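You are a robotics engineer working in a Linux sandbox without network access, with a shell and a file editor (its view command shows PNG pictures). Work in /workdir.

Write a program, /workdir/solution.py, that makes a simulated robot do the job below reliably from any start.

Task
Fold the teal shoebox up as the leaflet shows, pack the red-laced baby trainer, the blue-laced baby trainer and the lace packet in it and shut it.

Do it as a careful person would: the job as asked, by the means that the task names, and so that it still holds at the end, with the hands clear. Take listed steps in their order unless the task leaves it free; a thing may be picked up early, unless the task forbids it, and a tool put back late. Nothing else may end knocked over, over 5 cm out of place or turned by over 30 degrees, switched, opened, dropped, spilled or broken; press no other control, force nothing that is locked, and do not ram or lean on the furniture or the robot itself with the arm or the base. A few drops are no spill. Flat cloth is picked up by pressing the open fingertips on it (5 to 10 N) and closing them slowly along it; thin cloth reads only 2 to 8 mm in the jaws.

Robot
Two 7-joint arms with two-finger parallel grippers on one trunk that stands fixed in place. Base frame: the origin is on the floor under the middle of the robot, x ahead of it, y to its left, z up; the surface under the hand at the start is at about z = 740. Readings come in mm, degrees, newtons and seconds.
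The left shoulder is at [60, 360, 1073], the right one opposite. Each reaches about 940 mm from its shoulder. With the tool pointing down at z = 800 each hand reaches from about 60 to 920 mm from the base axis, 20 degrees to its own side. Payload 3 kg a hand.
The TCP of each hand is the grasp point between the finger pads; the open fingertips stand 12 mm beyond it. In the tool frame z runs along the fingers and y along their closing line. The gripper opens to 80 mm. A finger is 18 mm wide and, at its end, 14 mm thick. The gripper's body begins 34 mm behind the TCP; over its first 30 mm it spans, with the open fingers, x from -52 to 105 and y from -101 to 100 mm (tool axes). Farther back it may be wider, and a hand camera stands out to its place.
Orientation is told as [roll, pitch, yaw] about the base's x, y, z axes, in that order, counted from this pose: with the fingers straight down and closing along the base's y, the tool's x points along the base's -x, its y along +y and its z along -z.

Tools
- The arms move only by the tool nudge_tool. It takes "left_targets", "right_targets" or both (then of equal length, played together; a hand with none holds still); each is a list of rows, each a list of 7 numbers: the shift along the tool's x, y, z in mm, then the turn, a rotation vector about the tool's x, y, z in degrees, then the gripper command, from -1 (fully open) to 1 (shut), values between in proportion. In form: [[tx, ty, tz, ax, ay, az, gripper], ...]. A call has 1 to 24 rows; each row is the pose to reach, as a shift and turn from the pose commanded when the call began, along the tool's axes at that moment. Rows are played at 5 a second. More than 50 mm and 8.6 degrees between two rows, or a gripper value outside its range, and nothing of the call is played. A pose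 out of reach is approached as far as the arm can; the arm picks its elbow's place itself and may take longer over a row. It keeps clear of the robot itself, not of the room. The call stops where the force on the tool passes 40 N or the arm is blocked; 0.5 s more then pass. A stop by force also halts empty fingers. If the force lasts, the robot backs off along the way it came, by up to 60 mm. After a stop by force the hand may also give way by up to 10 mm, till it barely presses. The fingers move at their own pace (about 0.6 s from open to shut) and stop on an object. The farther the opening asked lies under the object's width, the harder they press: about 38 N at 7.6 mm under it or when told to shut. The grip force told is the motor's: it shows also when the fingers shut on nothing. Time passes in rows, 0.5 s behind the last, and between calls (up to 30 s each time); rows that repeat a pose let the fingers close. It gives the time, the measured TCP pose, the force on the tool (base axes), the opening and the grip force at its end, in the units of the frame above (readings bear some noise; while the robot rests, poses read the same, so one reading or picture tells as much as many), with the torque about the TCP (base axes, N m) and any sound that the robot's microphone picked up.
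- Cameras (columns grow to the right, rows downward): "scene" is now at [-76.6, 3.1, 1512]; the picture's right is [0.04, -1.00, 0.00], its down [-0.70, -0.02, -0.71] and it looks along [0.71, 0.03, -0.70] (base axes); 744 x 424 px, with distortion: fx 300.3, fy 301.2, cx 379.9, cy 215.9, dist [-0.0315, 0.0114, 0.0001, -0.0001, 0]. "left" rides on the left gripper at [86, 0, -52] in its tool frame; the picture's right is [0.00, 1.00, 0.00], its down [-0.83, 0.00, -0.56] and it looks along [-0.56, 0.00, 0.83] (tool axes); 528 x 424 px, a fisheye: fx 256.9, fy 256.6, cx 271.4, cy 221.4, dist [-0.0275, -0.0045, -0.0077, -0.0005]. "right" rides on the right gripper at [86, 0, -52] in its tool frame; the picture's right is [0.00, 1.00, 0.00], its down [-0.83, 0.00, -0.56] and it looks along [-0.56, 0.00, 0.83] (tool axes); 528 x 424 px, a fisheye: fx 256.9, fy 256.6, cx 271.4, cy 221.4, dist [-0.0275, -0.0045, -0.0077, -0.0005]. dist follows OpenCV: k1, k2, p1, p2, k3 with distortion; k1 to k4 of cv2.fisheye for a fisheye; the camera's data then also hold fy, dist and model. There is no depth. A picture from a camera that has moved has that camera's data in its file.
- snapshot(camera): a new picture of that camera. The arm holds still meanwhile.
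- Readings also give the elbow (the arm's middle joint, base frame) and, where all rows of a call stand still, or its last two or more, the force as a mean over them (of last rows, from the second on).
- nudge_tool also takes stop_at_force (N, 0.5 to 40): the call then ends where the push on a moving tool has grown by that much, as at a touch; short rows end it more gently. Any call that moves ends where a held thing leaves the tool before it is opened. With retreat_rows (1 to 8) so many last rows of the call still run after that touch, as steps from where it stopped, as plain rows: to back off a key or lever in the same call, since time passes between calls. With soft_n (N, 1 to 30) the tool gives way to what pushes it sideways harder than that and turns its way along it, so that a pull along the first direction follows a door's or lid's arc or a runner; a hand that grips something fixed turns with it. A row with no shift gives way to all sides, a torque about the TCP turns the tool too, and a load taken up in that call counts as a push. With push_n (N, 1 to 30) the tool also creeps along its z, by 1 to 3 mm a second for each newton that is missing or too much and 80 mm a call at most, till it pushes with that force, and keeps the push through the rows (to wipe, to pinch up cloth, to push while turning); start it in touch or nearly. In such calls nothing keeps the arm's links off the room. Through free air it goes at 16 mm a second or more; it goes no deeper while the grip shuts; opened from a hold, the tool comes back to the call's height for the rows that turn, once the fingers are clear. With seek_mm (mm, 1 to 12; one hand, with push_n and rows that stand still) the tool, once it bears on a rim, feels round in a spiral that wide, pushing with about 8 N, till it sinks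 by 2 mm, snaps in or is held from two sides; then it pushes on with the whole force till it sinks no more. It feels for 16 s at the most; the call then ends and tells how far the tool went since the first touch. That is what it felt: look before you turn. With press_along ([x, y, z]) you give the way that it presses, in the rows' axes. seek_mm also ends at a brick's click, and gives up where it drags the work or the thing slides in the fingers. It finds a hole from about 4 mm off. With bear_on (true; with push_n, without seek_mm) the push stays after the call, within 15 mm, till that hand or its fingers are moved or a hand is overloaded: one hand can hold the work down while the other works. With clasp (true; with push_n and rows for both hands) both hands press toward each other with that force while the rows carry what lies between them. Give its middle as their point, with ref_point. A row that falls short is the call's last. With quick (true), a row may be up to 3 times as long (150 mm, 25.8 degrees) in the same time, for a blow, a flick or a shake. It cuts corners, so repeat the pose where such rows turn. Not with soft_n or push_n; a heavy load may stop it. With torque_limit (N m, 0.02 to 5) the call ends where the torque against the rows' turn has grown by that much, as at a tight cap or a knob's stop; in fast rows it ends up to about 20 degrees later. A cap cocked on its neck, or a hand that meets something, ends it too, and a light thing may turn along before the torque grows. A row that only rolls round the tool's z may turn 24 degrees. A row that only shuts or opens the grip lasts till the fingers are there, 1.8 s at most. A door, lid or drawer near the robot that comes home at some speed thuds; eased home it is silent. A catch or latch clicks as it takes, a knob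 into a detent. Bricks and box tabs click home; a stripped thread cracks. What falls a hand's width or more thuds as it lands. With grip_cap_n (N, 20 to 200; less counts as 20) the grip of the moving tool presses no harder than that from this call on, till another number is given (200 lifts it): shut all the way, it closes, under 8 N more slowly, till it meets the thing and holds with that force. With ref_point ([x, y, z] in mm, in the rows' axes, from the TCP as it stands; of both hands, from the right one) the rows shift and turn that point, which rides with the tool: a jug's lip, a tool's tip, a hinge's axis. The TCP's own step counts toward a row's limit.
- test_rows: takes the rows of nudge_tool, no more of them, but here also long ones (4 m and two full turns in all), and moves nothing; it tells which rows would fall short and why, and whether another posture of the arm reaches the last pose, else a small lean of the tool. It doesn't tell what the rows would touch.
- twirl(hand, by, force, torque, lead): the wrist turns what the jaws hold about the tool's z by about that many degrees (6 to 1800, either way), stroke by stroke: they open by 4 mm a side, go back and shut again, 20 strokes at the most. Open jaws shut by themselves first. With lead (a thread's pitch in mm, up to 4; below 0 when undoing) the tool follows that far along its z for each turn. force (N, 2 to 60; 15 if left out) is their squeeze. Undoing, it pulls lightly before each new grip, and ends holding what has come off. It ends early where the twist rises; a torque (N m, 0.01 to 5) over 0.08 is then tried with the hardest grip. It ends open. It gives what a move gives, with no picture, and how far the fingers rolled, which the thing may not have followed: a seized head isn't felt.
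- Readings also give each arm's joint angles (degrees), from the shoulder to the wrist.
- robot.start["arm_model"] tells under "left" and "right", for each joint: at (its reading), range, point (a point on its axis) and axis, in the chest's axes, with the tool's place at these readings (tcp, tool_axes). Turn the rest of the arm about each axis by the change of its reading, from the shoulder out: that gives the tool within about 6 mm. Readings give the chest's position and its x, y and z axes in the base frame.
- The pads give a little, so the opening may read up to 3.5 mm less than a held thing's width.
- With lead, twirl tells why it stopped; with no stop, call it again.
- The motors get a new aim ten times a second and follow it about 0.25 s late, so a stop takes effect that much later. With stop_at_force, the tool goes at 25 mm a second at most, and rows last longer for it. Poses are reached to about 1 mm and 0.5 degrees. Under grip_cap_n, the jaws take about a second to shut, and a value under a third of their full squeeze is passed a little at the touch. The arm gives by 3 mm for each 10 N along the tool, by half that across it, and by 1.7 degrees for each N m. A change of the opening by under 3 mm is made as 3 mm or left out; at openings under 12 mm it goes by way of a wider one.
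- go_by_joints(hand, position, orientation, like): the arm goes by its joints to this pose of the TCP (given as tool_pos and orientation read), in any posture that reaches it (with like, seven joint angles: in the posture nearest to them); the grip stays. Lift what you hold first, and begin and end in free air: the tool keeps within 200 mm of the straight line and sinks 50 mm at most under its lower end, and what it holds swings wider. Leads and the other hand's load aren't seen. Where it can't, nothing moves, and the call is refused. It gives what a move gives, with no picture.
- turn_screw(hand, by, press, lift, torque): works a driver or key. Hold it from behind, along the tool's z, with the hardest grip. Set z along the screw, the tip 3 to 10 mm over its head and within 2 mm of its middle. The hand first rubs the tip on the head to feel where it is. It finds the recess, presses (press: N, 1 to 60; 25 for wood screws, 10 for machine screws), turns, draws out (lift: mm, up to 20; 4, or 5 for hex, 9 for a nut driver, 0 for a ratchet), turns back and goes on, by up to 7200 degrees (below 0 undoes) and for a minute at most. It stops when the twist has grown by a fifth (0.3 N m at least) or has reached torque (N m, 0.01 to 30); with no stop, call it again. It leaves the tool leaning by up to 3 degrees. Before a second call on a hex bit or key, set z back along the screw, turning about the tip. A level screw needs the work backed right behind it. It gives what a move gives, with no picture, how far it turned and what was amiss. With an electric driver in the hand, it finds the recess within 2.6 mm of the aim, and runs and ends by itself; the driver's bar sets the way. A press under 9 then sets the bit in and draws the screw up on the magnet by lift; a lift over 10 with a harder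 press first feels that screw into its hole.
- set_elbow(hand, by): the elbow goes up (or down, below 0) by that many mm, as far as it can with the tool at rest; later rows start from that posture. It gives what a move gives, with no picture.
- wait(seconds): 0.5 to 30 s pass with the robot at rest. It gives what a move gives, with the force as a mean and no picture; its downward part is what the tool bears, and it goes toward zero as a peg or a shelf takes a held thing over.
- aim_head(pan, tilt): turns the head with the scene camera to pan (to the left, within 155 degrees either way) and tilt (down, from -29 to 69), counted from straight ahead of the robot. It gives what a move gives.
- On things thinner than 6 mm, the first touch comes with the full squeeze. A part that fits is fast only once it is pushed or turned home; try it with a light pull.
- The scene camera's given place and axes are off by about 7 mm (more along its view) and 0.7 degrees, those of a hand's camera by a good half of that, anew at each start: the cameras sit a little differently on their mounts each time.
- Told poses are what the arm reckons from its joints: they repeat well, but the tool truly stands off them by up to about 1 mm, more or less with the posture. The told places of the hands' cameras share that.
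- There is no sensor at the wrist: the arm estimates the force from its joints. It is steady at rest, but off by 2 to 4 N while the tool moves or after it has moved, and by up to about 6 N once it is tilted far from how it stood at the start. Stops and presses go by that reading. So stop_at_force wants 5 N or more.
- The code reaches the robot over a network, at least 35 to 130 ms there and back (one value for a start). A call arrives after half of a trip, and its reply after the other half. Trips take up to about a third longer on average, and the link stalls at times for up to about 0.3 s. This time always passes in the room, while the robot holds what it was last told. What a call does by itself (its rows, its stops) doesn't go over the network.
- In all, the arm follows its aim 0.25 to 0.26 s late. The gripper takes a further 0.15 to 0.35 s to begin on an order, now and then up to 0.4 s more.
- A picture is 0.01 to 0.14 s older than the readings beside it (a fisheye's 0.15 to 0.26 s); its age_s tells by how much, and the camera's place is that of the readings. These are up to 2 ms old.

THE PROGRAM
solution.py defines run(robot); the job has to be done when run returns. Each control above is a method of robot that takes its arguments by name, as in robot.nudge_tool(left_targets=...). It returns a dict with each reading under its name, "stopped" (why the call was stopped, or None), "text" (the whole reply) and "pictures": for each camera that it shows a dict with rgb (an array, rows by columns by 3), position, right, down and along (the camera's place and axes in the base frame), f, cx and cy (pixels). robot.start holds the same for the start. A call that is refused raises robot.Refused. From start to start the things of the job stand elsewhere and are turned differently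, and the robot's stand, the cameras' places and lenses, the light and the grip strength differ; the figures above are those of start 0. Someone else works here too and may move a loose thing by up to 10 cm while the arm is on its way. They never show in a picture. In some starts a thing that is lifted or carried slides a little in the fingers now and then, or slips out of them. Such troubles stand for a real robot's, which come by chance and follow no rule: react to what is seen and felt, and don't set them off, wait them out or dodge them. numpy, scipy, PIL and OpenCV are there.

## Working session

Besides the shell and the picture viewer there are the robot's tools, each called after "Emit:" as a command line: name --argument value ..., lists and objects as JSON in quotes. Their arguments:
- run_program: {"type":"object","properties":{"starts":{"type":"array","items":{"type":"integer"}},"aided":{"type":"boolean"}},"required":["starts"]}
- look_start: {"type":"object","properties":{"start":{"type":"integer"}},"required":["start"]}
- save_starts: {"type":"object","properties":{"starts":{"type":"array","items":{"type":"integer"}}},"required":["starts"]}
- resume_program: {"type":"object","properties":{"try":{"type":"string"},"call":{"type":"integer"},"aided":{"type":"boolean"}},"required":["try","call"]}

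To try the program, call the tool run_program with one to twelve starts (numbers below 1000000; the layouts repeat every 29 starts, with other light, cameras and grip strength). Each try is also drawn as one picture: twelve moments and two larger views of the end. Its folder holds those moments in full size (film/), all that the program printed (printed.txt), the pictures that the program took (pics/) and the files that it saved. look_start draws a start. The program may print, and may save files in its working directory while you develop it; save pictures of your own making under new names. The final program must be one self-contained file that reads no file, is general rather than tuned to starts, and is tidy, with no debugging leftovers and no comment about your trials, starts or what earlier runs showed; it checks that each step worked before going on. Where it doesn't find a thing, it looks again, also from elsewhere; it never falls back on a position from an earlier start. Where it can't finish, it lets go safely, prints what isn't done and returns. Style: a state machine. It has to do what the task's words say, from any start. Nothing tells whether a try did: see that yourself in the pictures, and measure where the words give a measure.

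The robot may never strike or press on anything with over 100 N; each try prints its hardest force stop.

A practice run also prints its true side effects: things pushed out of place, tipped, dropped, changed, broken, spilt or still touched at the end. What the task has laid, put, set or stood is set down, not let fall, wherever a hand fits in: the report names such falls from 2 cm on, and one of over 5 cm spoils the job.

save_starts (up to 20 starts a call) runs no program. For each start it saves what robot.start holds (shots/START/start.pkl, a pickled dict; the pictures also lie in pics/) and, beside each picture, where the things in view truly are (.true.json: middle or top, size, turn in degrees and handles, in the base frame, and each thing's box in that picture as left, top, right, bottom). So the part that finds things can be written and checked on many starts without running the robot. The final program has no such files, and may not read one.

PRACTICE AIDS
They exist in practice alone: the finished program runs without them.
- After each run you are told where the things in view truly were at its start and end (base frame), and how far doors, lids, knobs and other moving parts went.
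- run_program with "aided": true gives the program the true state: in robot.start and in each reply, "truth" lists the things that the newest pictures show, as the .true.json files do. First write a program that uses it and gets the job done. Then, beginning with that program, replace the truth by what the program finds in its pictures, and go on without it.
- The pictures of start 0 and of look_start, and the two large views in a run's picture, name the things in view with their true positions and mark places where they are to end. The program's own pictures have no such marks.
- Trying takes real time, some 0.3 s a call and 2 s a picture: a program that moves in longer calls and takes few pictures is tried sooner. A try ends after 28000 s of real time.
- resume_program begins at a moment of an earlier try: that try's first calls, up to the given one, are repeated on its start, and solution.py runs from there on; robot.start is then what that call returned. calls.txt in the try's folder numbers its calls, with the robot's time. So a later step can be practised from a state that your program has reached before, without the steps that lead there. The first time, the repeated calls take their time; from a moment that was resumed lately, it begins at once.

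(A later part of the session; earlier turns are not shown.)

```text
truly, at the start (base frame, mm): teal shoebox middle [535.0, 25.0, 747.0], turned -90.0 degrees; red-laced baby trainer middle [647.0, 290.0, 766.0], turned 143.0 degrees; teal shoebox inside top [539.0, 25.0, 748.0], turned -90.0 degrees; blue-laced baby trainer middle [664.0, -201.0, 766.0], turned 73.0 degrees; lace packet middle [514.0, -222.0, 755.0], turned -84.0 degrees; teal shoebox right inner wall middle [535.0, -150.0, 747.0], turned to -0.0 degrees (shut 90.0, open 0.0); teal shoebox right wall top middle [535.0, -120.0, 747.0], turned to -0.0 degrees (shut 90.0, open 0.0); teal shoebox right outer wall middle [535.0, -89.0, 747.0], turned to 0.0 degrees (shut 90.0, open 0.0); teal shoebox right front ear middle [452.0, -83.0, 747.0], turned to -0.0 degrees (shut 90.0, open 0.0); teal shoebox right back ear middle [618.0, -83.0, 747.0], turned to 0.0 degrees (shut 90.0, open 0.0); teal shoebox left inner wall middle [535.0, 201.0, 747.0], turned to -0.0 degrees (shut 90.0, open 0.0); teal shoebox left back ear middle [618.0, 133.0, 747.0], turned to 0.0 degrees (shut 90.0, open 0.0); teal shoebox left wall top middle [535.0, 171.0, 747.0], turned to -0.0 degrees (shut 90.0, open 0.0); teal shoebox left lid wing middle [705.0, 124.0, 747.0], turned to 0.0 degrees (shut 90.0, open 0.0); teal shoebox left outer wall middle [535.0, 140.0, 747.0], turned to 0.0 degrees (shut 90.0, open 0.0); teal shoebox right lid wing middle [705.0, -74.0, 747.0], turned to 0.0 degrees (shut 90.0, open 0.0)
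truly, at the end (base frame, mm): teal shoebox middle [511.0, 109.0, 747.0], turned -92.0 degrees; red-laced baby trainer middle [648.0, 290.0, 766.0], turned 143.0 degrees; teal shoebox inside top [515.0, 109.0, 748.0], turned -92.0 degrees; blue-laced baby trainer middle [665.0, -201.0, 766.0], turned 73.0 degrees; lace packet middle [515.0, -222.0, 755.0], turned -84.0 degrees; teal shoebox right lid wing middle [574.0, 15.0, 856.0], turned to 48.4 degrees (shut 90.0, open 0.0); teal shoebox right inner wall middle [507.0, 2.0, 821.0], turned to 6.6 degrees (shut 90.0, open 0.0); teal shoebox tuck flap middle [597.0, 106.0, 934.0], turned to -1.3 degrees (shut 90.0, open 0.0); teal shoebox left lid wing middle [597.0, 205.0, 855.0], turned to -0.2 degrees (shut 90.0, open 0.0); teal shoebox right wall top middle [507.0, -11.0, 794.0], turned to 58.7 degrees (shut 90.0, open 0.0); teal shoebox left front ear middle [467.0, 194.0, 782.0], turned to 90.7 degrees (shut 90.0, open 0.0); teal shoebox lid middle [593.0, 106.0, 854.0], turned to 22.2 degrees (shut 90.0, open 0.0); teal shoebox right back ear middle [553.0, 20.0, 782.0], turned to 81.1 degrees (shut 90.0, open 0.0); teal shoebox right front ear middle [461.0, 27.0, 782.0], turned to 89.3 degrees (shut 90.0, open 0.0); teal shoebox right outer wall middle [507.0, 6.0, 769.0], turned to 51.4 degrees (shut 90.0, open 0.0); teal shoebox left back ear middle [559.0, 195.0, 782.0], turned to 80.3 degrees (shut 90.0, open 0.0)
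truly, parts that move: teal shoebox right inner wall turns from 90 (shut) to 0 (open) degrees: -0 at the start, -2.4 to 126.8 on the way, 6.6 at the end; teal shoebox right wall top turns from 90 (shut) to 0 (open) degrees: -0 at the start, -0.1 to 92.3 on the way, 58.7 at the end; teal shoebox right outer wall turns from 90 (shut) to 0 (open) degrees: 0 at the start, -3.1 to 90.5 on the way, 51.4 at the end; teal shoebox right front ear turns from 90 (shut) to 0 (open) degrees: -0 at the start, -0 to 172 on the way, 89.3 at the end; teal shoebox right back ear turns from 90 (shut) to 0 (open) degrees: 0 at the start, -28.6 to 158.8 on the way, 81.1 at the end; teal shoebox left inner wall turns from 90 (shut) to 0 (open) degrees: -0 at the start, -0 to 0.7 on the way, 0.1 at the end; teal shoebox left back ear turns from 90 (shut) to 0 (open) degrees: 0 at the start, -28.6 to 159.7 on the way, 80.3 at the end; teal shoebox left wall top turns from 90 (shut) to 0 (open) degrees: -0 at the start, -0.1 to 0.4 on the way, 0.2 at the end
A push on the wall ends early: the arm was stopped: stopped in row 1 (right hand): the force on the tool passed its limit at 40 N (the readings are from after the stop); the commanded pose is now the measured one.
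Trying to roll and lock the right wall: the tabs have not clicked.
Trying to roll and lock the right wall: the arm was stopped: stopped in row 4 (right hand): the force on the tool passed its limit at 47 N (the readings are from after the stop); the commanded pose is now the measured one.
Trying to roll and lock the right wall: the arm was stopped: stopped in row 4 (right hand): the force on the tool passed its limit at 47 N (the readings are from after the stop); the commanded pose is now the measured one.
Trying to roll and lock the right wall: the arm was stopped: stopped in row 4 (right hand): the force on the tool passed its limit at 50 N (the readings are from after the stop); the commanded pose is now the measured one.
Trying to roll and lock the right wall: the arm was stopped: stopped in row 4 (right hand): the force on the tool passed its limit at 53 N (the readings are from after the stop); the commanded pose is now the measured one.
Trying to roll and lock the right wall: the arm was stopped: stopped in row 4 (right hand): the force on the tool passed its limit at 46 N (the readings are from after the stop); the commanded pose is now the measured one.
Trying to roll and lock the right wall: the arm was stopped: stopped in row 4 (right hand): the force on the tool passed its limit at 46 N (the readings are from after the stop); the commanded pose is now the measured one.
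Not done: roll and lock the right wall; roll and lock the left wall; pack the red-laced trainer; pack the blue-laced trainer; make room between the trainers; pack the lace packet; fold the wings in; shut the lid.

start 1050: the program ran to its end; ended at 847 s after 460 calls; force stops 0; side effects: none; picture: runs/098_start1050/film.png
truly, at the start (base frame, mm): teal shoebox middle [651.0, 24.0, 747.0], turned 150.0 degrees; red-laced baby trainer middle [772.0, 232.0, 766.0], turned 84.0 degrees; teal shoebox inside top [649.0, 21.0, 748.0], turned 150.0 degrees; blue-laced baby trainer middle [790.0, -248.0, 766.0], turned 127.0 degrees; lace packet middle [508.0, -299.0, 755.0], turned -1.0 degrees; teal shoebox right inner wall middle [500.0, 113.0, 747.0], turned to -0.0 degrees (shut 90.0, open 0.0); teal shoebox right wall top middle [526.0, 98.0, 747.0], turned to -0.0 degrees (shut 90.0, open 0.0); teal shoebox right outer wall middle [553.0, 82.0, 747.0], turned to 0.0 degrees (shut 90.0, open 0.0); teal shoebox right front ear middle [600.0, 150.0, 747.0], turned to -0.0 degrees (shut 90.0, open 0.0); teal shoebox right back ear middle [516.0, 7.0, 747.0], turned to 0.0 degrees (shut 90.0, open 0.0); teal shoebox front wall middle [694.0, 97.0, 747.0], turned to 0.0 degrees (shut 90.0, open 0.0); packing kit board middle [659.0, 14.0, 743.0], turned -91.0 degrees; teal shoebox back wall middle [609.0, -49.0, 747.0], turned to -0.0 degrees (shut 90.0, open 0.0); teal shoebox right lid wing middle [480.0, -72.0, 747.0], turned to 0.0 degrees (shut 90.0, open 0.0); teal shoebox tuck flap middle [526.0, -190.0, 747.0], turned to 0.0 degrees (shut 90.0, open 0.0); teal shoebox lid middle [567.0, -121.0, 747.0], turned to 0.0 degrees (shut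 90.0, open 0.0)
truly, at the end (base frame, mm): teal shoebox right wall top middle [560.0, -93.0, 804.0], turned to 88.1 degrees (shut 90.0, open 0.0); teal shoebox left wall top middle [545.0, 74.0, 804.0], turned to 89.7 degrees (shut 90.0, open 0.0); teal shoebox right lid wing middle [559.0, -86.0, 781.0], turned to 93.2 degrees (shut 90.0, open 0.0); teal shoebox left lid wing middle [545.0, 64.0, 781.0], turned to 99.2 degrees (shut 90.0, open 0.0); teal shoebox right outer wall middle [561.0, -95.0, 776.0], turned to 89.5 degrees (shut 90.0, open 0.0); teal shoebox right inner wall middle [560.0, -90.0, 776.0], turned to 91.1 degrees (shut 90.0, open 0.0); teal shoebox left outer wall middle [545.0, 76.0, 776.0], turned to 89.5 degrees (shut 90.0, open 0.0); teal shoebox left inner wall middle [546.0, 71.0, 776.0], turned to 89.6 degrees (shut 90.0, open 0.0); teal shoebox lid middle [553.0, -10.0, 802.0], turned to 91.2 degrees (shut 90.0, open 0.0); teal shoebox front wall middle [497.0, -15.0, 775.0], turned to 89.3 degrees (shut 90.0, open 0.0); teal shoebox back wall middle [608.0, -5.0, 776.0], turned to 90.9 degrees (shut 90.0, open 0.0); packing kit board middle [660.0, 14.0, 743.0], turned -91.0 degrees
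truly, parts that move: teal shoebox right inner wall turns from 90 (shut) to 0 (open) degrees: -0 at the start, -0 to 100.8 on the way, 91.1 at the end; teal shoebox right wall top turns from 90 (shut) to 0 (open) degrees: -0 at the start, -0.1 to 97.3 on the way, 88.1 at the end; teal shoebox right outer wall turns from 90 (shut) to 0 (open) degrees: 0 at the start, -2 to 90.6 on the way, 89.5 at the end; teal shoebox right front ear turns from 90 (shut) to 0 (open) degrees: -0 at the start, -0 to 172 on the way, 89.5 at the end; teal shoebox right back ear turns from 90 (shut) to 0 (open) degrees: 0 at the start, -30.8 to 163.1 on the way, 89.5 at the end; teal shoebox front wall turns from 90 (shut) to 0 (open) degrees: 0 at the start, 0 to 125.6 on the way, 89.3 at the end; teal shoebox back wall turns from 90 (shut) to 0 (open) degrees: -0 at the start, -0.1 to 155 on the way, 90.9 at the end; teal shoebox right lid wing turns from 90 (shut) to 0 (open) degrees: 0 at the start, 0 to 172 on the way, 93.2 at the end
The box is folded, packed and shut.

start 1051: the program ran to its end; ended at 849 s after 468 calls; force stops 0; side effects: none; picture: runs/098_start1051/film.png
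truly, at the start (base frame, mm): teal shoebox middle [609.0, 37.0, 747.0], turned -176.0 degrees; red-laced baby trainer middle [754.0, 242.0, 766.0], turned 162.0 degrees; teal shoebox inside top [610.0, 33.0, 748.0], turned -176.0 degrees; blue-laced baby trainer middle [733.0, -292.0, 766.0], turned 109.0 degrees; lace packet middle [489.0, -244.0, 755.0], turned 35.0 degrees; teal shoebox tuck flap middle [629.0, -211.0, 747.0], turned to 0.0 degrees (shut 90.0, open 0.0); teal shoebox front wall middle [603.0, 121.0, 747.0], turned to 0.0 degrees (shut 90.0, open 0.0); teal shoebox right front ear middle [495.0, 111.0, 747.0], turned to -0.0 degrees (shut 90.0, open 0.0); teal shoebox lid middle [622.0, -131.0, 747.0], turned to 0.0 degrees (shut 90.0, open 0.0); teal shoebox left lid wing middle [721.0, -125.0, 747.0], turned to 0.0 degrees (shut 90.0, open 0.0); teal shoebox right outer wall middle [495.0, 28.0, 747.0], turned to 0.0 degrees (shut 90.0, open 0.0); teal shoebox left front ear middle [711.0, 128.0, 747.0], turned to -0.0 degrees (shut 90.0, open 0.0); teal shoebox right wall top middle [465.0, 25.0, 747.0], turned to -0.0 degrees (shut 90.0, open 0.0); teal shoebox right lid wing middle [524.0, -140.0, 747.0], turned to 0.0 degrees (shut 90.0, open 0.0); teal shoebox right inner wall middle [434.0, 23.0, 747.0], turned to -0.0 degrees (shut 90.0, open 0.0); teal shoebox left outer wall middle [723.0, 46.0, 747.0], turned to 0.0 degrees (shut 90.0, open 0.0)
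truly, at the end (base frame, mm): teal shoebox right wall top middle [525.0, -53.0, 804.0], turned to 88.1 degrees (shut 90.0, open 0.0); teal shoebox left wall top middle [507.0, 113.0, 804.0], turned to 88.0 degrees (shut 90.0, open 0.0); teal shoebox right lid wing middle [524.0, -46.0, 781.0], turned to 92.5 degrees (shut 90.0, open 0.0); teal shoebox left lid wing middle [508.0, 103.0, 781.0], turned to 101.5 degrees (shut 90.0, open 0.0); teal shoebox right outer wall middle [525.0, -56.0, 776.0], turned to 89.5 degrees (shut 90.0, open 0.0); teal shoebox left outer wall middle [507.0, 116.0, 776.0], turned to 89.6 degrees (shut 90.0, open 0.0); teal shoebox right inner wall middle [525.0, -50.0, 776.0], turned to 91.1 degrees (shut 90.0, open 0.0); teal shoebox left inner wall middle [507.0, 111.0, 776.0], turned to 92.2 degrees (shut 90.0, open 0.0); teal shoebox lid middle [516.0, 30.0, 802.0], turned to 91.4 degrees (shut 90.0, open 0.0); teal shoebox front wall middle [460.0, 24.0, 775.0], turned to 89.7 degrees (shut 90.0, open 0.0); packing kit board middle [618.0, -28.0, 743.0], turned -90.0 degrees
truly, parts that move: teal shoebox tuck flap turns from 90 (shut) to 0 (open) degrees: 0 at the start, 0 to 114 on the way, 88 at the end; teal shoebox front wall turns from 90 (shut) to 0 (open) degrees: 0 at the start, 0 to 125.6 on the way, 89.7 at the end; teal shoebox right front ear turns from 90 (shut) to 0 (open) degrees: -0 at the start, -0 to 172 on the way, 89.5 at the end; teal shoebox lid turns from 90 (shut) to 0 (open) degrees: 0 at the start, -1.9 to 91.5 on the way, 91.4 at the end; teal shoebox left lid wing turns from 90 (shut) to 0 (open) degrees: 0 at the start, 0 to 172 on the way, 101.5 at the end; teal shoebox right outer wall turns from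 90 (shut) to 0 (open) degrees: 0 at the start, -2.1 to 90.5 on the way, 89.5 at the end; teal shoebox left front ear turns from 90 (shut) to 0 (open) degrees: -0 at the start, -0 to 172 on the way, 89.5 at the end; teal shoebox right wall top turns from 90 (shut) to 0 (open) degrees: -0 at the start, -0.1 to 100.2 on the way, 88.1 at the end
The box is folded, packed and shut.

start 1052: the program ran to its end; ended at 768 s after 430 calls; force stops 0; side effects: none; picture: runs/098_start1052/film.png
truly, at the start (base frame, mm): teal shoebox middle [541.0, 43.0, 747.0], turned -90.0 degrees; red-laced baby trainer middle [655.0, 284.0, 766.0], turned -127.0 degrees; teal shoebox inside top [545.0, 43.0, 748.0], turned -90.0 degrees; blue-laced baby trainer middle [715.0, -229.0, 766.0], turned -158.0 degrees; lace packet middle [492.0, -322.0, 755.0], turned -6.0 degrees; teal shoebox left inner wall middle [540.0, 219.0, 747.0], turned to -0.0 degrees (shut 90.0, open 0.0); teal shoebox left wall top middle [540.0, 188.0, 747.0], turned to -0.0 degrees (shut 90.0, open 0.0); teal shoebox left back ear middle [623.0, 152.0, 747.0], turned to 0.0 degrees (shut 90.0, open 0.0); teal shoebox left outer wall middle [540.0, 158.0, 747.0], turned to 0.0 degrees (shut 90.0, open 0.0); teal shoebox left lid wing middle [710.0, 143.0, 747.0], turned to 0.0 degrees (shut 90.0, open 0.0); teal shoebox left front ear middle [457.0, 151.0, 747.0], turned to -0.0 degrees (shut 90.0, open 0.0); teal shoebox back wall middle [625.0, 44.0, 747.0], turned to -0.0 degrees (shut 90.0, open 0.0); packing kit board middle [616.0, 44.0, 743.0], turned -90.0 degrees; teal shoebox right inner wall middle [542.0, -132.0, 747.0], turned to -0.0 degrees (shut 90.0, open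 0.0); teal shoebox lid middle [709.0, 44.0, 747.0], turned to 0.0 degrees (shut 90.0, open 0.0); teal shoebox right wall top middle [541.0, -102.0, 747.0], turned to -0.0 degrees (shut 90.0, open 0.0)
truly, at the end (base frame, mm): teal shoebox right wall top middle [515.0, -124.0, 804.0], turned to 88.2 degrees (shut 90.0, open 0.0); teal shoebox left wall top middle [501.0, 43.0, 804.0], turned to 88.5 degrees (shut 90.0, open 0.0); teal shoebox right lid wing middle [514.0, -118.0, 781.0], turned to 89.7 degrees (shut 90.0, open 0.0); teal shoebox left lid wing middle [501.0, 32.0, 781.0], turned to 101.6 degrees (shut 90.0, open 0.0); teal shoebox right outer wall middle [516.0, -126.0, 776.0], turned to 89.5 degrees (shut 90.0, open 0.0); teal shoebox right inner wall middle [515.0, -121.0, 776.0], turned to 91.0 degrees (shut 90.0, open 0.0); teal shoebox left outer wall middle [501.0, 45.0, 776.0], turned to 89.6 degrees (shut 90.0, open 0.0); teal shoebox left inner wall middle [502.0, 40.0, 776.0], turned to 91.4 degrees (shut 90.0, open 0.0); teal shoebox lid middle [509.0, -40.0, 802.0], turned to 91.1 degrees (shut 90.0, open 0.0); teal shoebox front wall middle [452.0, -45.0, 775.0], turned to 89.3 degrees (shut 90.0, open 0.0); packing kit board middle [616.0, 44.0, 743.0], turned -90.0 degrees
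truly, parts that move: teal shoebox left inner wall turns from 90 (shut) to 0 (open) degrees: -0 at the start, -0 to 101.3 on the way, 91.4 at the end; teal shoebox left wall top turns from 90 (shut) to 0 (open) degrees: -0 at the start, -0.1 to 101.3 on the way, 88.5 at the end; teal shoebox left back ear turns from 90 (shut) to 0 (open) degrees: 0 at the start, -29.6 to 162.4 on the way, 89.5 at the end; teal shoebox left outer wall turns from 90 (shut) to 0 (open) degrees: 0 at the start, -2 to 90.5 on the way, 89.6 at the end; teal shoebox left lid wing turns from 90 (shut) to 0 (open) degrees: 0 at the start, 0 to 172 on the way, 101.6 at the end; teal shoebox left front ear turns from 90 (shut) to 0 (open) degrees: -0 at the start, -0 to 172 on the way, 89.5 at the end; teal shoebox back wall turns from 90 (shut) to 0 (open) degrees: -0 at the start, -0.1 to 154.6 on the way, 89.2 at the end; teal shoebox right inner wall turns from 90 (shut) to 0 (open) degrees: -0 at the start, -0 to 106.1 on the way, 91 at the end
The box is folded, packed and shut.
```

```bash
cd /workdir; cat src/40_moves.py
```

```text
DRAG_SPOTS = [(176, 0), (-176, 0), (40, -84), (-40, -84), (30, 248), (-30, 248),
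              (101, 175), (-101, 175), (108, -80), (-108, -80)]
BESIDE = (240, -40, 200)
AISLE = 3.0         # the packet lies so far to the right, as the left wing, held longer, leans in more


class Moves:
    """The hands' moves on the box. Points are given in its frame, mirrored for the left hand where they use side()."""

    def __init__(self, arms):
        self.arms = arms

    def press(self, hand, box, point, axes, posture, gap=0.0):
        """Hold the card down with the fingertips."""
        arms, point = self.arms, np.array([*point, CARD])
        arms.swing(hand, box.touch(point + 110 * UP, axes, -UP, gap, 40), posture)
        arms.go(hand, box.touch(point + 6 * UP, axes, -UP, gap, 22), box.touch(point - 3 * UP, axes, -UP, gap, 4))
        self.bear(hand, 25)

    def bear(self, hand, force):
        """Sink the hand, which is about in touch, till it bears down with that force."""
        arms = self.arms
        for _ in range(4):
            lacking = force - arms.force(hand)[2]
            if abs(lacking) < 3:
                return
            arms.go(hand, arms.shift(hand, -UP * np.clip(lacking / 4.5, -3, 3.5)))

    def let_go(self, hand, box, away):
        arms = self.arms
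        arms.go(hand, arms.shift(hand, 12 * UP), arms.shift(hand, box.axes @ away, 35))

    def stand_aside(self, hand, *places):
        """Take the raised hand out to its own side of those places."""
        outward = 1 if hand == "left" else -1
        x, y, _ = self.arms.aim[hand][0]
        y = outward * max(outward * y, *(outward * place.origin[1] + 250 for place in places))
        self.arms.go(hand, Way(np.array([x, y, BOARD + 265])))

    def stroke(self, box, goal, edge):
        """One drag of the flat blank toward `goal`, with a fingertip of each hand pressed on it."""
        arms = self.arms
        spots = [box((u, v, 0)) for u, v in DRAG_SPOTS]
        twist, travel = wrap(goal.yaw - box.yaw), goal(HUB) - box(HUB)

        def slide(point, share):
            """The blank follows the fingertips by about 72 %."""
            arm = point - box(HUB)
            return (turn(UP, twist * share) @ arm - arm + travel * share) / 0.72

        share = min(1.0, 65 / max(np.linalg.norm(slide(point, 0.1)) * 10 for point in spots))
        spots = [p for p in spots if min(edge.local(p + k * slide(p, share))[0] for k in (0, 0.9)) > 15]
        ends = {"left": max(spots, key=lambda p: p[1]), "right": min(spots, key=lambda p: p[1])}
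        drags = {hand: slide(point, share) for hand, point in ends.items()}
        facing = {"left": attitude(145, -35, 4), "right": attitude(215, 35, 4)}
        starts = {hand: ends[hand] - 0.15 * drags[hand] + CARD * UP - facing[hand] @ foremost(facing[hand], -UP)
                  for hand in HANDS}
        rows = np.ceil(max(map(np.linalg.norm, drags.values())) / 7)
        try:
            arms.move({hand: [Way(starts[hand] + 70 * UP, facing[hand], 0), Way(starts[hand] + 6 * UP, step=20),
                              Way(starts[hand] - 2.5 * UP, step=3)] for hand in HANDS})
            arms.move({hand: [arms.shift(hand, drags[hand], np.linalg.norm(drags[hand]) / rows + 0.01), Way()]
                       for hand in HANDS})
        except Trouble as trouble:
            print(f"A stroke ends early: {trouble}.")
        arms.move({hand: [arms.shift(hand, 12 * UP, 4), arms.shift(hand, 210 * UP, 45, 80), Way()] for hand in HANDS})
        arms.resync()

    def fold_front(self, box):
        """Hook the front wall's end, which juts over the table's edge, and bend the wall well past upright."""
        arms = self.arms
        hook, push = attitude(-90, -90, 30), attitude(-90, -90, 25)
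        under = (0, 0.7, 0.7)
        arms.swing("right", box.touch((-80, -130, 70), hook, under), (25, 0, 0, 158, 82, 24, -136))
        self.press("left", box, (25, 20), attitude(70, 70, 24), (-20, 45, 55, 128, -30, 22, -60))

        def along(angle):
            point, normal = spot({"front": angle}, "front", -66, -100)
            return box.touch(point, blend(hook, push, (angle - 50) / 40), normal)

        lift = [box.touch(spot({"front": angle}, "front", -80, -113)[0] + (0, 7, -12), hook, under, step=6)
                for angle in range(0, 61, 10)]
        arms.go("right", box.touch((-80, -130, 10), hook, under, step=25), box.touch((-80, -130, -17), hook, under),
                box.touch((-80, -106, -17), hook, under, step=5), *lift, *map(along, (*range(70, 121, 10), 125)))
        arms.go("right", *map(along, range(115, 59, -10)), box.touch((-66, -115, 40), push, (0, 1, 0)),
                box.way((0, -170, 150), push, step=30))
        self.let_go("left", box, (40, 150, 150))

    def fold_back(self, box):
        """Hook the tuck's jutting corner, swing the lid over and bend the back wall till it stays upright."""
        arms = self.arms

        def at(u, v, w, lean, step=10.0):
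            return box.touch((u, v, w), attitude(90, 90, lean), (0, -0.7, 0.7), step=step)

        def along(angle):
            point, normal = spot({"back": angle}, "back", np.interp(angle, (95, 130), (50, 20)), 102)
            return box.touch(point, attitude(90, 90, np.interp(angle, (95, 120), (42, 25))), normal)

        arms.swing("left", at(-73, 295, 70, 30, 40), (11, -3, 0, 163, 67, 30, -139))
        self.press("right", box, (186, 0), attitude(0, 0, 20), (7, 49, 27, 80, -11, 72, -146), gap=60)
        arms.go("left", at(-73, 292, 10, 30, 25), at(-73, 292, -17, 30), at(-73, 266, -17, 30, 5), at(-73, 263, 15, 35, 6),
                at(-68, 250, 45, 52))
        arms.go("left", at(-35, 243, 62, 50), at(0, 235, 76, 55), at(55, 212, 98, 65), at(55, 182, 108, 69),
                at(55, 146, 112, 70), at(55, 100, 90, 63), at(55, 72, 66, 52), along(95),
                *map(along, (*range(105, 146, 10), 152)))
        for _ in range(6):
            above = arms.position("left")[2] - along(160).position[2]
            if above < 0.7 or arms.force("left")[2] > 28:
                break
            arms.go("left", arms.shift("left", -UP * min(3, 1.5 * above)))
        arms.go("left", *map(along, range(150, 89, -10)), at(50, 95, 52, 45), at(50, 160, 130, 30, 30),
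                at(50, 230, 220, 10, 40))
        self.let_go("right", box, (30, -120, 200))

    @staticmethod
    def holding(box, hand, lift=0.0, gap=0.0, step=8.0, out=0.0, roll=0.0):
        """The pose in which that hand pinches the front wall near its own end; `roll` tips the box over that end."""
        tip, pivot = turn((0, 1, 0), roll), np.array([85.5, 0, 0])
        point = pivot + tip @ (np.array([55, -56 - out, 43 + lift]) - pivot)
        return box.side(hand).way(point, tip @ attitude(0, 0, 26), gap, step)

    def pinch_front(self, hand, box):
        arms = self.arms
        posture = (30, 30, 0, 120, 15, 48, -160) if box.yaw > -45 else (35, 10, -8, 143, 62, 30, -100)
        arms.swing(hand, self.holding(box, hand, 200, 60, 40, 60), posture)
        arms.go(hand, self.holding(box, hand, 90, 60, 35, 55), self.holding(box, hand, 40, 60, 25, 16), grip_cap_n=200)
        if arms.go(hand, self.holding(box, hand, 20, 60, 5, 14), stop_at_force=10):
            raise Trouble("a finger has come down on the front wall")
        arms.go(hand, self.holding(box, hand, -4, 60, 10, 14), self.holding(box, hand, 0, 14, 3, 1), self.holding(box, hand),
                Way(), Way())
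        if not 0.6 < arms.gap(hand) < 6:
            raise Trouble("the front wall is not between the fingers")

    def leave_front(self, hand, box):
        self.arms.go(hand, self.holding(box, hand, 0, 56, 8, 10), Way(), self.holding(box, hand, 40, 56, 15, 16),
                     box.side(hand).way((200, -90, 190), attitude(0), 56, 40))

    def carry(self, box, goal):
        """Slide the box by its front wall."""
        travel, twist = goal.origin - box.origin, wrap(goal.yaw - box.yaw)
        self.stand_aside("left", box, goal)
        self.pinch_front("right", box)
        self.arms.go("right", *(self.holding(Frame(box.origin + travel * min(1, 2 * share), box.yaw + twist * share),
                                             "right", step=14) for share in np.linspace(0, 1, 13)[1:]))
        self.leave_front("right", goal)

    def slide(self, hand, box, goal):
        """Slide the folded box by the top of a side wall, over what is packed in it."""
        def at(frame, w, gap, step):
            return frame.side(hand).way((83, -20, w), DOWN, gap, step)

        self.stand_aside(OTHER[hand], box, goal)
        self.arms.go(hand, box.side(hand).way((200, -40, 265), DOWN, step=40), box.side(hand).way((200, -40, 110), DOWN, 30, 40),
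                     at(box, 85, 30, 25), at(box, 53, 30, 10), at(box, 53, 0, 10), Way(), Way(), grip_cap_n=200)
        self.arms.go(hand, at(goal, 53, 0, 10), Way(), Way(gap=30), Way(), at(goal, 85, 30, 12),
                     goal.side(hand).way(BESIDE, DOWN, step=40))

    def fold_ears(self, hand, box):
        """Sweep the back ear round with one finger; sweep the front ear round and squeeze it on its wall."""
        arms, side, holder = self.arms, box.side(hand), OTHER[hand]

        def tip(u, v, w, camera, lean, gap, step=8.0, toward=0):
            return side.way((u, v, w), attitude(camera, toward, lean), gap, step, (0, -gap / 2, TIP))

        arms.swing(hand, tip(200, 88, 110, 0, 32, 80, toward=-18), (-5, 15, 12, 135, 58, 40, -125))
        self.press(holder, box.side(holder), (184, 0), attitude(0, 0, 6), (0, 20, 25, 128, -10, 30, -65), gap=60)
        arms.go(hand, tip(175, 88, 36, 0, 32, 80, 25, -18), tip(128, 86, 30, 0, 32, 80, 10, -18),
                tip(129, 70, 15, 0, 29, 80), tip(127, 46, 14, 0, 29, 80), tip(117, 30, 15, -10, 29, 60))
        arms.go(hand, tip(105, 21, 17, -40, 26, 50), tip(92, 19, 20, -70, 18, 50), tip(74, 20, 22, -85, 8, 50),
                tip(56, 29, 21, -90, 0, 50), tip(49, 46, 21, -90, 0, 50))
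        arms.go(hand, tip(46, 26, 22, -90, 0, 50), tip(42, 6, 26, -90, 0, 50), tip(45, -20, 85, -90, 0, 50, 20),
                tip(120, -80, 90, -40, 15, 70, 30), tip(134, -115, 75, 0, 30, 70, 30), tip(132, -112, 18, 0, 30, 70, 20),
                tip(126, -56, 18, 0, 30, 70))
        arms.go(hand, tip(114, -38, 18, 0, 30, 70), tip(96, -28, 22, 0, 25, 70), tip(77, -26, 26, 0, 18, 55),
                tip(60, -31, 27, 0, 12, 45))
        arms.go(hand, tip(56, -42, 26, 0, 12, 28, 4), tip(55, -52, 24, 0, 12, 14, 4), tip(55, -56, 24, 0, 12, 6, 3), Way())
        arms.go(hand, tip(54, -45, 24, 0, 12, 50), Way(), tip(50, -45, 85, 0, 12, 50, 15), tip(200, -40, 170, 0, 20, 50, 40))
        self.let_go(holder, box.side(holder), (40, -30, 170))

    def right_back_wall(self, hand, box):
        """Stand the back wall up by pushing the lid's wing from behind."""
        arms, side = self.arms, box.side(hand)

        def tip(u, v, w, step=10.0):
            return side.way((u, v, w), attitude(0, 0, 33), 0, step, (0, 0, TIP))

        arms.swing(hand, tip(200, 160, 130), (-5, 15, 12, 135, 58, 40, -125))
        arms.go(hand, tip(112, 150, 108, 20), tip(112, 110, 115), tip(112, 52, 116))
        arms.go(hand, tip(112, 115, 116), tip(200, 115, 130, 25))

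    def right_lid(self, hand, box):
        """Bend a lid that leans over the box backward, so that it comes to rest upright."""
        side = box.side(hand)

        def tip(u, v, w, step):
            return side.way((u, v, w), attitude(0, 0, 45), 0, step, (0, 0, TIP))

        self.arms.swing(hand, tip(220, -20, 190, 40), (-5, 15, 12, 135, 58, 40, -125))
        self.arms.go(hand, tip(120, -20, 176, 30), tip(60, -15, 176, 20), tip(60, 69, 174, 10), Way(), Way(),
                     tip(60, 0, 176, 12), tip(220, -20, 190, 30))

    def roll_side(self, hand, box):
        """With the box tipped by the other hand, hook the side flap, raise it and roll it over the ears."""
        arms, side, holder = self.arms, box.side(hand), OTHER[hand]

        def lower(u, w, step=8.0):
            return side.way((u, 0, w), attitude(-90, 0, 35), 80, step, (0, -40, TIP))

        def upper(u, w, step=8.0):
            return side.way((u, 0, w), attitude(-90, 0, 25), 48, step, (0, 24 + FINGER, TIP))

        def over(outer, inner, lean, gap, step=8.0):
            point, normal = spot({"Rout": outer, "Rtop": inner / 2, "Rin": inner / 2}, "Rin", 185.7, 0)
            return side.touch(point, attitude(-90, 0, lean), normal, gap, step, 1)

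        arms.swing(hand, lower(270, 130), (-20, 12, 38, 143, 48, 34, -42))
        arms.go(holder, self.holding(box, holder, roll=10, step=2))
        arms.go(hand, lower(228, 50, 25), lower(222, 23), lower(190, 23))
        arms.move({holder: [self.holding(box, holder, step=1)], hand: [lower(184, 27, 1.5)]})
        arms.go(hand, lower(172, 48), lower(155, 66), lower(120, 88), lower(79, 90), lower(52, 78))
        arms.go(hand, lower(79, 92, 15), lower(120, 92, 15), lower(160, 92, 15), lower(185, 125, 20),
                upper(185, 130, 25), upper(175, 75, 20))
        arms.go(hand, upper(135, 82), over(60, 38, 25, 48), over(75, 50, 25, 48), over(90, 70, 25, 48))
        arms.go(hand, over(91, 90, 25, 48), over(91, 110, 22, 46), over(90, 125, 17, 40, 3), over(90, 140, 12, 32, 3))

    def lock_side(self, hand, box):
        """Close the jaws to the double wall's thickness, so that its tabs meet their slots, and press it home with the palm."""
        arms, side = self.arms, box.side(hand)
        arms.go(hand, side.way((76, 0, 36), attitude(-90, 0, 8), 26, 2), side.way((76, 0, 30), attitude(-90, 0, 6), 26, 2),
                Way(), side.way((80, 0, 29), attitude(-90, 0, 3), 18, 5), grip_cap_n=200)
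        for gap, hardest in ((7.5, 16), (7, 16), (8, 16), (7.5, 27), (6.5, 22), (8.5, 22), (7, 27)):
            arms.go(hand, side.way((83, 0, 29), DOWN, 14, 4), Way(gap=gap), Way(), Way())
            for _ in range(3):
                if arms.gap(hand) > 10:
                    arms.go(hand, arms.shift(hand, 2 * UP, gap=0), Way(), Way())
            try:
                arms.go(hand, side.way((83, 0, 25), DOWN, step=1.5))
                for force in range(6, hardest + 1, 5):
                    if arms.clicks < 2:
                        self.bear(hand, force)
            except Trouble as trouble:
                print(f"A push on the wall ends early: {trouble}.")
            arms.go(hand, side.way((83, 0, 25), DOWN, step=4), Way(gap=16), Way())
            if arms.clicks >= 2:
                arms.go(hand, side.way((83, 0, 90), DOWN, 24, 15), side.way(BESIDE, attitude(-60), step=40))
                return
        raise Trouble("the tabs have not clicked")

    def spread_trainers(self, hand, box, between):
        """Make room for the packet by opening the jaws between the trainers."""
        arms, side = self.arms, box.side(hand)
        arms.go(hand, side.way((200, -40, 265), DOWN, 0, 40), side.way((200, -40, 110), DOWN, 0, 40),
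                box.way((between, -12, 110), DOWN, 0, 30), box.way((between, -12, 55), DOWN, 0, 15), grip_cap_n=200)
        if arms.go(hand, box.way((between, -12, 31), DOWN, 0, 4), stop_at_force=10):
            raise Trouble("there is no room between the trainers")
        arms.go(hand, box.way((AISLE, -12, 31), DOWN, 0, 4), *(Way(gap=gap) for gap in range(7, 36, 4)), Way(), Way(),
                Way(gap=22), Way())
        arms.go(hand, box.way((AISLE, -12, 110), DOWN, step=14), side.way(BESIDE, DOWN, step=40))

    def pinch_tuck(self, hand, box):
        arms, side, axes = self.arms, box.side(hand), attitude(0, 0, 12)
        top = spot(box.folds, "tuck", 0, 264)[0]
        arms.swing(hand, side.way((15, top[1], 270), axes, 70), (25, 5, -5, 135, 10, 45, -60))
        arms.go(hand, side.way(top, axes, 70, 15), side.way((0, 56, 208), axes, 0, 3), Way(), Way(), Way(), grip_cap_n=200)
        if not 0.6 < arms.gap(hand) < 6:
            raise Trouble("the tuck is not between the fingers")

    def leave_tuck(self, hand):
        arms = self.arms
        arms.go(hand, Way(gap=70), Way(), arms.shift(hand, 60 * UP, 20))

    def fold_wing(self, hand, box):
        """Sweep the wing round with one finger and squeeze it flat on the lid. The hand keeps its hold."""
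        arms, side, axes = self.arms, box.side(hand), attitude(0, 0, 70)

        def along(angle, gap=80):
            point, normal = spot({"back": 90, "Rwing": angle}, "Rwing", 78.5 + np.interp(angle, (90, 150), (38, 34)), 165)
            return side.touch(point, axes, normal, gap, 10, 1)

        arms.go(hand, side.way((240, 90, 265), attitude(0), step=40))
        arms.swing(hand, side.way((210, 130, 150), axes, 80), (-20, 35, 35, 120, 70, 70, -120))
        arms.go(hand, side.way((125, 130, 112), axes, 80, 25), *map(along, range(0, 151, 15)))
        arms.go(hand, along(158, 50), side.way((58, 58, 112), axes, 22, 5), side.way((56, 55, 112), axes, 0, 3),
                Way(), Way(), Way(), grip_cap_n=200)
        if not 3 < arms.gap(hand) < 12:
            raise Trouble("the wing is not folded")

    def leave_wing(self, hand, box):
        side, axes = box.side(hand), attitude(0, 0, 70)
        self.arms.go(hand, Way(gap=80), side.way((58, 40, 112), axes, step=8), side.way((75, 30, 118), axes, step=8),
                     side.way((130, 30, 135), axes, step=15), side.way((230, 30, 200), attitude(0, 0, 35), step=35))

    @staticmethod
    def on_wall(hand, box, u, w, step):
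        """The pose of a nearly level hand, its camera up, with the fingertips' lower edge at (u, w)."""
        return box.side(hand).way((u, -32, w), attitude(180, 0, 80), 27, step, (-9, 0, TIP))

    def steady(self, hand, box):
        """Hold the box still by the top of a side wall, clear of the lid and its wing."""
        self.arms.swing(hand, self.on_wall(hand, box, 200, 170, 30), (-23, 40, 32, 129, 85, 59, 13))
        self.arms.go(hand, *(self.on_wall(hand, box, *at) for at in ((120, 85, 25), (81, 64, 12), (81, 56, 3))))
        self.bear(hand, 11)

    def leave_wall(self, hand, box):
        self.arms.go(hand, *(self.on_wall(hand, box, *at) for at in ((82, 62, 3), (120, 85, 12), (200, 200, 30))))

    def fold_tuck(self, hand, box):
        """Sweep the tuck forward with the front finger and take the lid's ridge between the jaws."""
        arms, side, axes = self.arms, box.side(hand), attitude(0)

        def along(angle, gap=80):
            point, normal = spot({"back": 90, "tuck": angle}, "tuck", 10, 262.5)
            return side.touch(point, axes, normal, gap, 10, 1)

        arms.swing(hand, side.way((40, 135, 270), axes, 80), (25, 5, -5, 135, 10, 45, -60))
        arms.go(hand, side.way((10, 130, 218), axes, 80, 25), *map(along, (*range(0, 91, 15), 100)),
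                *(along(100, gap) for gap in (70, 60, 50, 40)), Way())

    def catch_tuck(self, hand, box, lid):
        """Fold the tuck of a lid that has sprung back, and take the ridge between the jaws with the lid at that angle."""
        arms, side = self.arms, box.side(hand)

        def along(share, gap=80, lift=0, step=5):
            now = np.interp(share, (0, 0.5), (box.folds["lid"], lid))
            folds = {"back": 91, "lid": now, "tuck": np.interp(share, (0, 1), (box.folds["tuck"], 111))}
            return side.way(spot(folds, "tuck", 10, 260)[0] + lift * UP, self.following(now), gap, step, (0, gap / 2, TIP))

        arms.swing(hand, along(0, lift=110, step=30), (25, 5, -5, 135, 10, 45, -60))
        arms.go(hand, along(0, lift=12, step=20), *map(along, np.linspace(0, 1, 7)), *(along(1, gap) for gap in (70, 60, 50, 40)),
                Way())

    @staticmethod
    def following(lid):
        """The hand's axes for that angle of the lid: it turns with the lid till the tuck is in, then rights itself."""
        return attitude(0, -90, np.interp(lid, (33, 64, 69, 73, 78), (0, 31, 21, 10, 0)))

    def astride(self, hand, box, lid, step=4.0):
        """The pose with a fingertip on the lid and one on the tuck. From 33 degrees on, the rear one keeps its spot."""
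        first, gap = min(lid, 33), 40
        hinge, ridge = (spot({"back": 91, "lid": first}, "lid", 10, v)[0] for v in (113, 222.5))
        behind, ahead = np.tan(np.radians(first)), np.tan(np.radians(67 - first))
        depth = gap / (behind + ahead)
        tip = hinge + turn((1, 0, 0), lid - first) @ (ridge - hinge + (0, depth * behind + 1, 0.5 - depth))
        return box.side(hand).way(tip, self.following(lid), gap, step, (0, -gap / 2, TIP))

    def lower_lid(self, hand, box, start):
        """Carry the lid down by its ridge till the tuck's edge is inside the front wall."""
        arms = self.arms
        arms.go(hand, *(self.astride(hand, box, lid) for lid in (2, 8, 15, 22, 28, 33, 39, 45, 51, 57) if lid >= start))
        if arms.go(hand, self.astride(hand, box, 64), stop_at_force=11):
            raise Trouble("the tuck does not go in")

    def over_lid(self, hand, box):
        way = self.astride(hand, box, box.folds["lid"], 20)
        self.arms.swing(hand, Way(way.position + 120 * UP, way.axes, way.gap), (25, 5, -5, 135, 10, 45, -60))
        self.arms.go(hand, Way(way.position + 15 * UP, step=20))

    def press_lid(self, hand, box, start):
        arms = self.arms
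        arms.go(hand, *(self.astride(hand, box, lid) for lid in (69, 73, 78, 84) if lid >= start), self.astride(hand, box, 89, 2))
        self.bear(hand, 12)
        arms.go(hand, arms.shift(hand, 15 * UP), arms.shift(hand, 130 * UP, 25), box.side(hand).way(BESIDE, attitude(0), 80, 35))

    def withdraw(self):
        """Draw the hands back along their fingers and raise them; one that pinches the card goes last."""
        arms = self.arms
        arms.resync()
        for hand in sorted(HANDS, key=lambda hand: 0.6 < arms.gap(hand) < 6):
            if arms.position(hand)[2] < BOARD + 250:
                gap = 70 if 0.6 < arms.gap(hand) < 20 else arms.gap(hand)
                arms.go(hand, Way(gap=gap), Way(), Way(), arms.shift(hand, -70 * arms.axes(hand)[:, 2], 12))
                x, y, z = arms.aim[hand][0]
                outward = 60 if hand == "left" else -60
                arms.go(hand, Way(np.array([x, y + outward / 2, max(z, BOARD + 130)]), step=20),
                        Way(np.array([max(x, 420), y + outward, BOARD + 265]), step=30))
```

```bash
cd /workdir && cat src/20_arms.py src/18_chain.py; cat dev/trace.py; cat mk.sh
```

```text
class Arms:
    """Plays waypoints as rows and keeps track of the commanded poses."""

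    def __init__(self, robot):
        self.robot = robot
        self.reading = robot.start
        self.chains = {hand: Chain(robot.start["arm_model"][hand], np.array(robot.start["chest position"]))
                       for hand in HANDS}
        self.aim = {}
        self.clicks = 0
        self.laden = None
        self.opening = {hand: self.gap(hand) for hand in HANDS}
        self.resync()

    def position(self, hand):
        return np.array(self.reading[hand + "_tool_pos"], float)

    def axes(self, hand):
        angles = self.reading[hand + "_orientation"]
        return Rotation.from_euler("xyz", angles, degrees=True).as_matrix() @ np.diag([-1.0, 1.0, -1.0])

    def gap(self, hand):
        return float(self.reading[hand + "_finger_gap"])

    def force(self, hand):
        return np.array(self.reading[hand + "_contact_force"], float)

    def resync(self, hands=HANDS):
        for hand in hands:
            self.aim[hand] = (self.position(hand), self.axes(hand))

    def miss(self, hand, pose=None):
        """How far the hand is off a pose, in shares of what counts as not reached. A loaded arm gives way."""
        position, axes = (pose or self.aim[hand])[:2]
        twist = Rotation.from_matrix(self.axes(hand).T @ axes).magnitude()
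        slack = 1 + max(0, np.linalg.norm(self.force(hand)) - 8) / 12
        return max(np.linalg.norm(self.position(hand) - position) / 13, np.degrees(twist) / 7) / slack

    def poses(self, hand, ways):
        (position, axes), gap = self.aim[hand], self.opening[hand]
        out = []
        for way in ways:
            goal = position if way.position is None else np.asarray(way.position, float)
            goal_axes = axes if way.axes is None else way.axes
            goal_gap = gap if way.gap is None else way.gap
            twist = Rotation.from_matrix(axes.T @ goal_axes).as_rotvec()
            count = int(max(1, np.ceil(np.linalg.norm(goal - position) / way.step),
                            np.ceil(np.degrees(np.linalg.norm(twist)) / min(8.0, 2 + way.step / 2))))
            for share in np.arange(1, count + 1) / count:
                out.append((position + (goal - position) * share,
                            axes @ Rotation.from_rotvec(twist * share).as_matrix(), goal_gap))
            position, axes, gap = goal, goal_axes, goal_gap
        return out

    def rows(self, hand, poses):
        origin, basis = self.aim[hand]
        return [[*(basis.T @ (position - origin)).tolist(),
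                 *np.degrees(Rotation.from_matrix(basis.T @ axes).as_rotvec()).tolist(),
                 float(np.clip(1 - gap / 40, -1, 1))] for position, axes, gap in poses]

    def play(self, part, options):
        """Play {hand: poses} in one call. The number of rows that are still to be played."""
        rows = {hand + "_targets": self.rows(hand, path) for hand, path in part.items()}
        self.reading = self.robot.nudge_tool(**rows, **options)
        self.clicks += self.reading["text"].count("click")
        for hand, path in part.items():
            self.aim[hand], self.opening[hand] = path[-1][:2], path[-1][2]
        if not self.reading["stopped"] and all(self.miss(hand) < 1 for hand in part):
            return 0
        self.resync(HANDS if self.reading["stopped"] else part)
        away = sum(np.array([self.miss(hand, pose) for pose in path]) for hand, path in part.items())
        return len(away) - int(np.argmin(away))

    def move(self, paths, **options):
        """Play {hand: waypoints}. True if a touch that was asked for ended the move."""
        poses = {hand: self.poses(hand, ways) for hand, ways in paths.items()}
        length = max(map(len, poses.values()))
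        first = shortfalls = 0
        while first < length:
            last = min(first + 24, length)
            left = self.play({hand: (path + path[-1:] * length)[first:last] for hand, path in poses.items()}, options)
            stopped = self.reading["stopped"] or ""
            if "left the tool" in stopped:
                if self.laden:
                    self.laden = None
                    raise Trouble("the thing has slipped out of the fingers")
            elif stopped:
                if "stop_at_force" in options:
                    return True
                raise Trouble(f"the arm was stopped: {stopped}")
            shortfalls += left > 0
            if shortfalls > 2:
                raise Trouble("an arm does not reach its pose")
            first = last - left
        return False

    def turning(self, hand, way):
        """Waypoints that lead the upright hand to `way`, turning the way round that its wrist allows, or None."""
        position, axes = self.aim[hand]
        camera, goal = (np.degrees(np.arctan2(a[1, 0], a[0, 0])) for a in (axes, way.axes))
        short = wrap(goal - camera)
        for twist in (short, short - np.copysign(360, short)):
            ways = [Way(position + (way.position - position) * share, attitude(camera + twist * share), way.gap, way.step)
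                    for share in np.linspace(0, 1, int(abs(twist) / 32) + 2)[1:]]
            angles = self.reading[hand + "_joint angles"]
            for each in ways:
                angles = None if angles is None else self.chains[hand].solve(each, angles, 5)
            if angles is not None:
                return ways
        return None

    def swing(self, hand, way, posture):
        """Go through free air by the joints, so that the arm ends near `posture`."""
        angles = Rotation.from_matrix(way.axes @ np.diag([-1.0, 1.0, -1.0])).as_euler("xyz", degrees=True)
        for swivel in (0, 5, -5, 12, -12):
            like = self.chains[hand].solve(way, posture + swivel * np.array([-1, 0, 1, 0, 0, 0, 0]))
            if like is None:
                continue
            try:
                self.reading = self.robot.go_by_joints(hand=hand, position=way.position.tolist(),
                                                       orientation=angles.tolist(), like=like.tolist())
            except self.robot.Refused:
                continue
            self.resync(HANDS if self.reading["stopped"] else (hand,))
            if self.reading["stopped"]:
                raise Trouble(f"the arm was stopped: {self.reading['stopped']}")
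            break
        self.go(hand, way)

    def go(self, hand, *ways, **options):
        return self.move({hand: ways}, **options)

    def shift(self, hand, offset, step=8.0, gap=None):
        return Way(self.aim[hand][0] + np.asarray(offset, float), None, gap, step)


class Chain:
    """The kinematics of one arm."""

    def __init__(self, model, chest):
        self.points, self.axes = np.array(model["point"], float) + chest, np.array(model["axis"], float)
        self.zero, self.limits = np.array(model["at"], float), np.array(model["range"], float).T
        self.tool = np.array(model["tcp"], float) + chest, np.array(model["tool_axes"], float).T

    def forward(self, angles):
        """The tool's position and axes, and the point and direction of every joint."""
        axes, shift, points, directions = np.eye(3), np.zeros(3), [], []
        for point, axis, angle in zip(self.points, self.axes, angles - self.zero):
            points.append(axes @ point + shift)
            directions.append(axes @ axis)
            bend = turn(axis, angle)
            axes, shift = axes @ bend, axes @ (point - bend @ point) + shift
        return axes @ self.tool[0] + shift, axes @ self.tool[1], np.array(points), np.array(directions)

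    def solve(self, way, seed, margin=3.0):
        """Joint angles near `seed` that reach the waypoint, or None."""
        angles = np.array(seed, float)
        for _ in range(60):
            position, axes, points, directions = self.forward(angles)
            error = np.r_[(way.position - position) / 300, Rotation.from_matrix(way.axes @ axes.T).as_rotvec()]
            if np.linalg.norm(error) < 2e-3:
                return angles
            slopes = np.vstack([np.cross(directions, position - points).T / 300, directions.T])
            error *= min(1, 0.3 / np.linalg.norm(error))
            step = slopes.T @ np.linalg.solve(slopes @ slopes.T + 1e-4 * np.eye(6), error)
            angles = np.clip(angles + np.degrees(step), self.limits[0] + margin, self.limits[1] - margin)
        return None
def tell(job,tag='',cams=('scene','right','left'),names=None):
    r=job.eyes.robot._r; T={}
    for c in cams: T.update({t['name']:t for t in r.snapshot(camera=c).get('truth',[])})
    b=T.get('teal shoebox'); A=job.arms
    print('>>',tag,(job.box.local(b['centre'])[:2].round().tolist(),round(wrap(b['yaw']-job.box.yaw)),b['tilt']) if b else None,' '.join(f"{short(n)}={t['now']:.1f}" for n,t in sorted(T.items()) if 'now' in t and abs(t['now'])>3 and (not names or short(n) in names)),
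          *[f"|{h[0]}{job.box.local(A.position(h)).round().astype(int).tolist()}F{A.force(h).round().astype(int).tolist()}g{A.gap(h):.1f}".replace(' ','') for h in HANDS],'clicks',A.clicks)
    return T
def setup(robot,n,box=None,opening=None):
    D=pickle.load(open(RESUME,'rb')); spy=Spy(robot,D['first'],n); job=Job(spy); spy.job=job; e=job.eyes
    e.mounts.update(D['mounts']); e.edge=Frame(*D['edge']); job.box=Box(*D['box']); job.goods=[Good(*x) for x in D['goods']]; job.places=D.get('places',{RED:-40,BLUE:40})
    if box: job.box=Box(box[:2],box[2],job.box.folds)
    if opening: job.arms.opening=dict(zip(HANDS,opening))
    return job
def traced(job,**k):
    mv=job.arms.move
    def f(*a,**o):
        try: return mv(*a,**o)
        finally: tell(job,job.eyes.robot.n,**k)
    job.arms.move=f
#!/bin/bash
# ./mk.sh [final | RESUME_PKL|- STOP ATTEMPTS]
cd /workdir
if [ "$1" = final ]; then cat src/*.py > solution.py; else
R=None; [ -n "$1" ] && [ "$1" != - ] && R="'/workdir/runs/$1'"
(cat src/*.py; echo "RESUME=$R; STOP=${2:-99}; ATTEMPTS=${3:-5}"; cat dev/rec.py; [ -n "$4" ] && cat $4) > solution.py; fi
python3 -m py_compile solution.py
```

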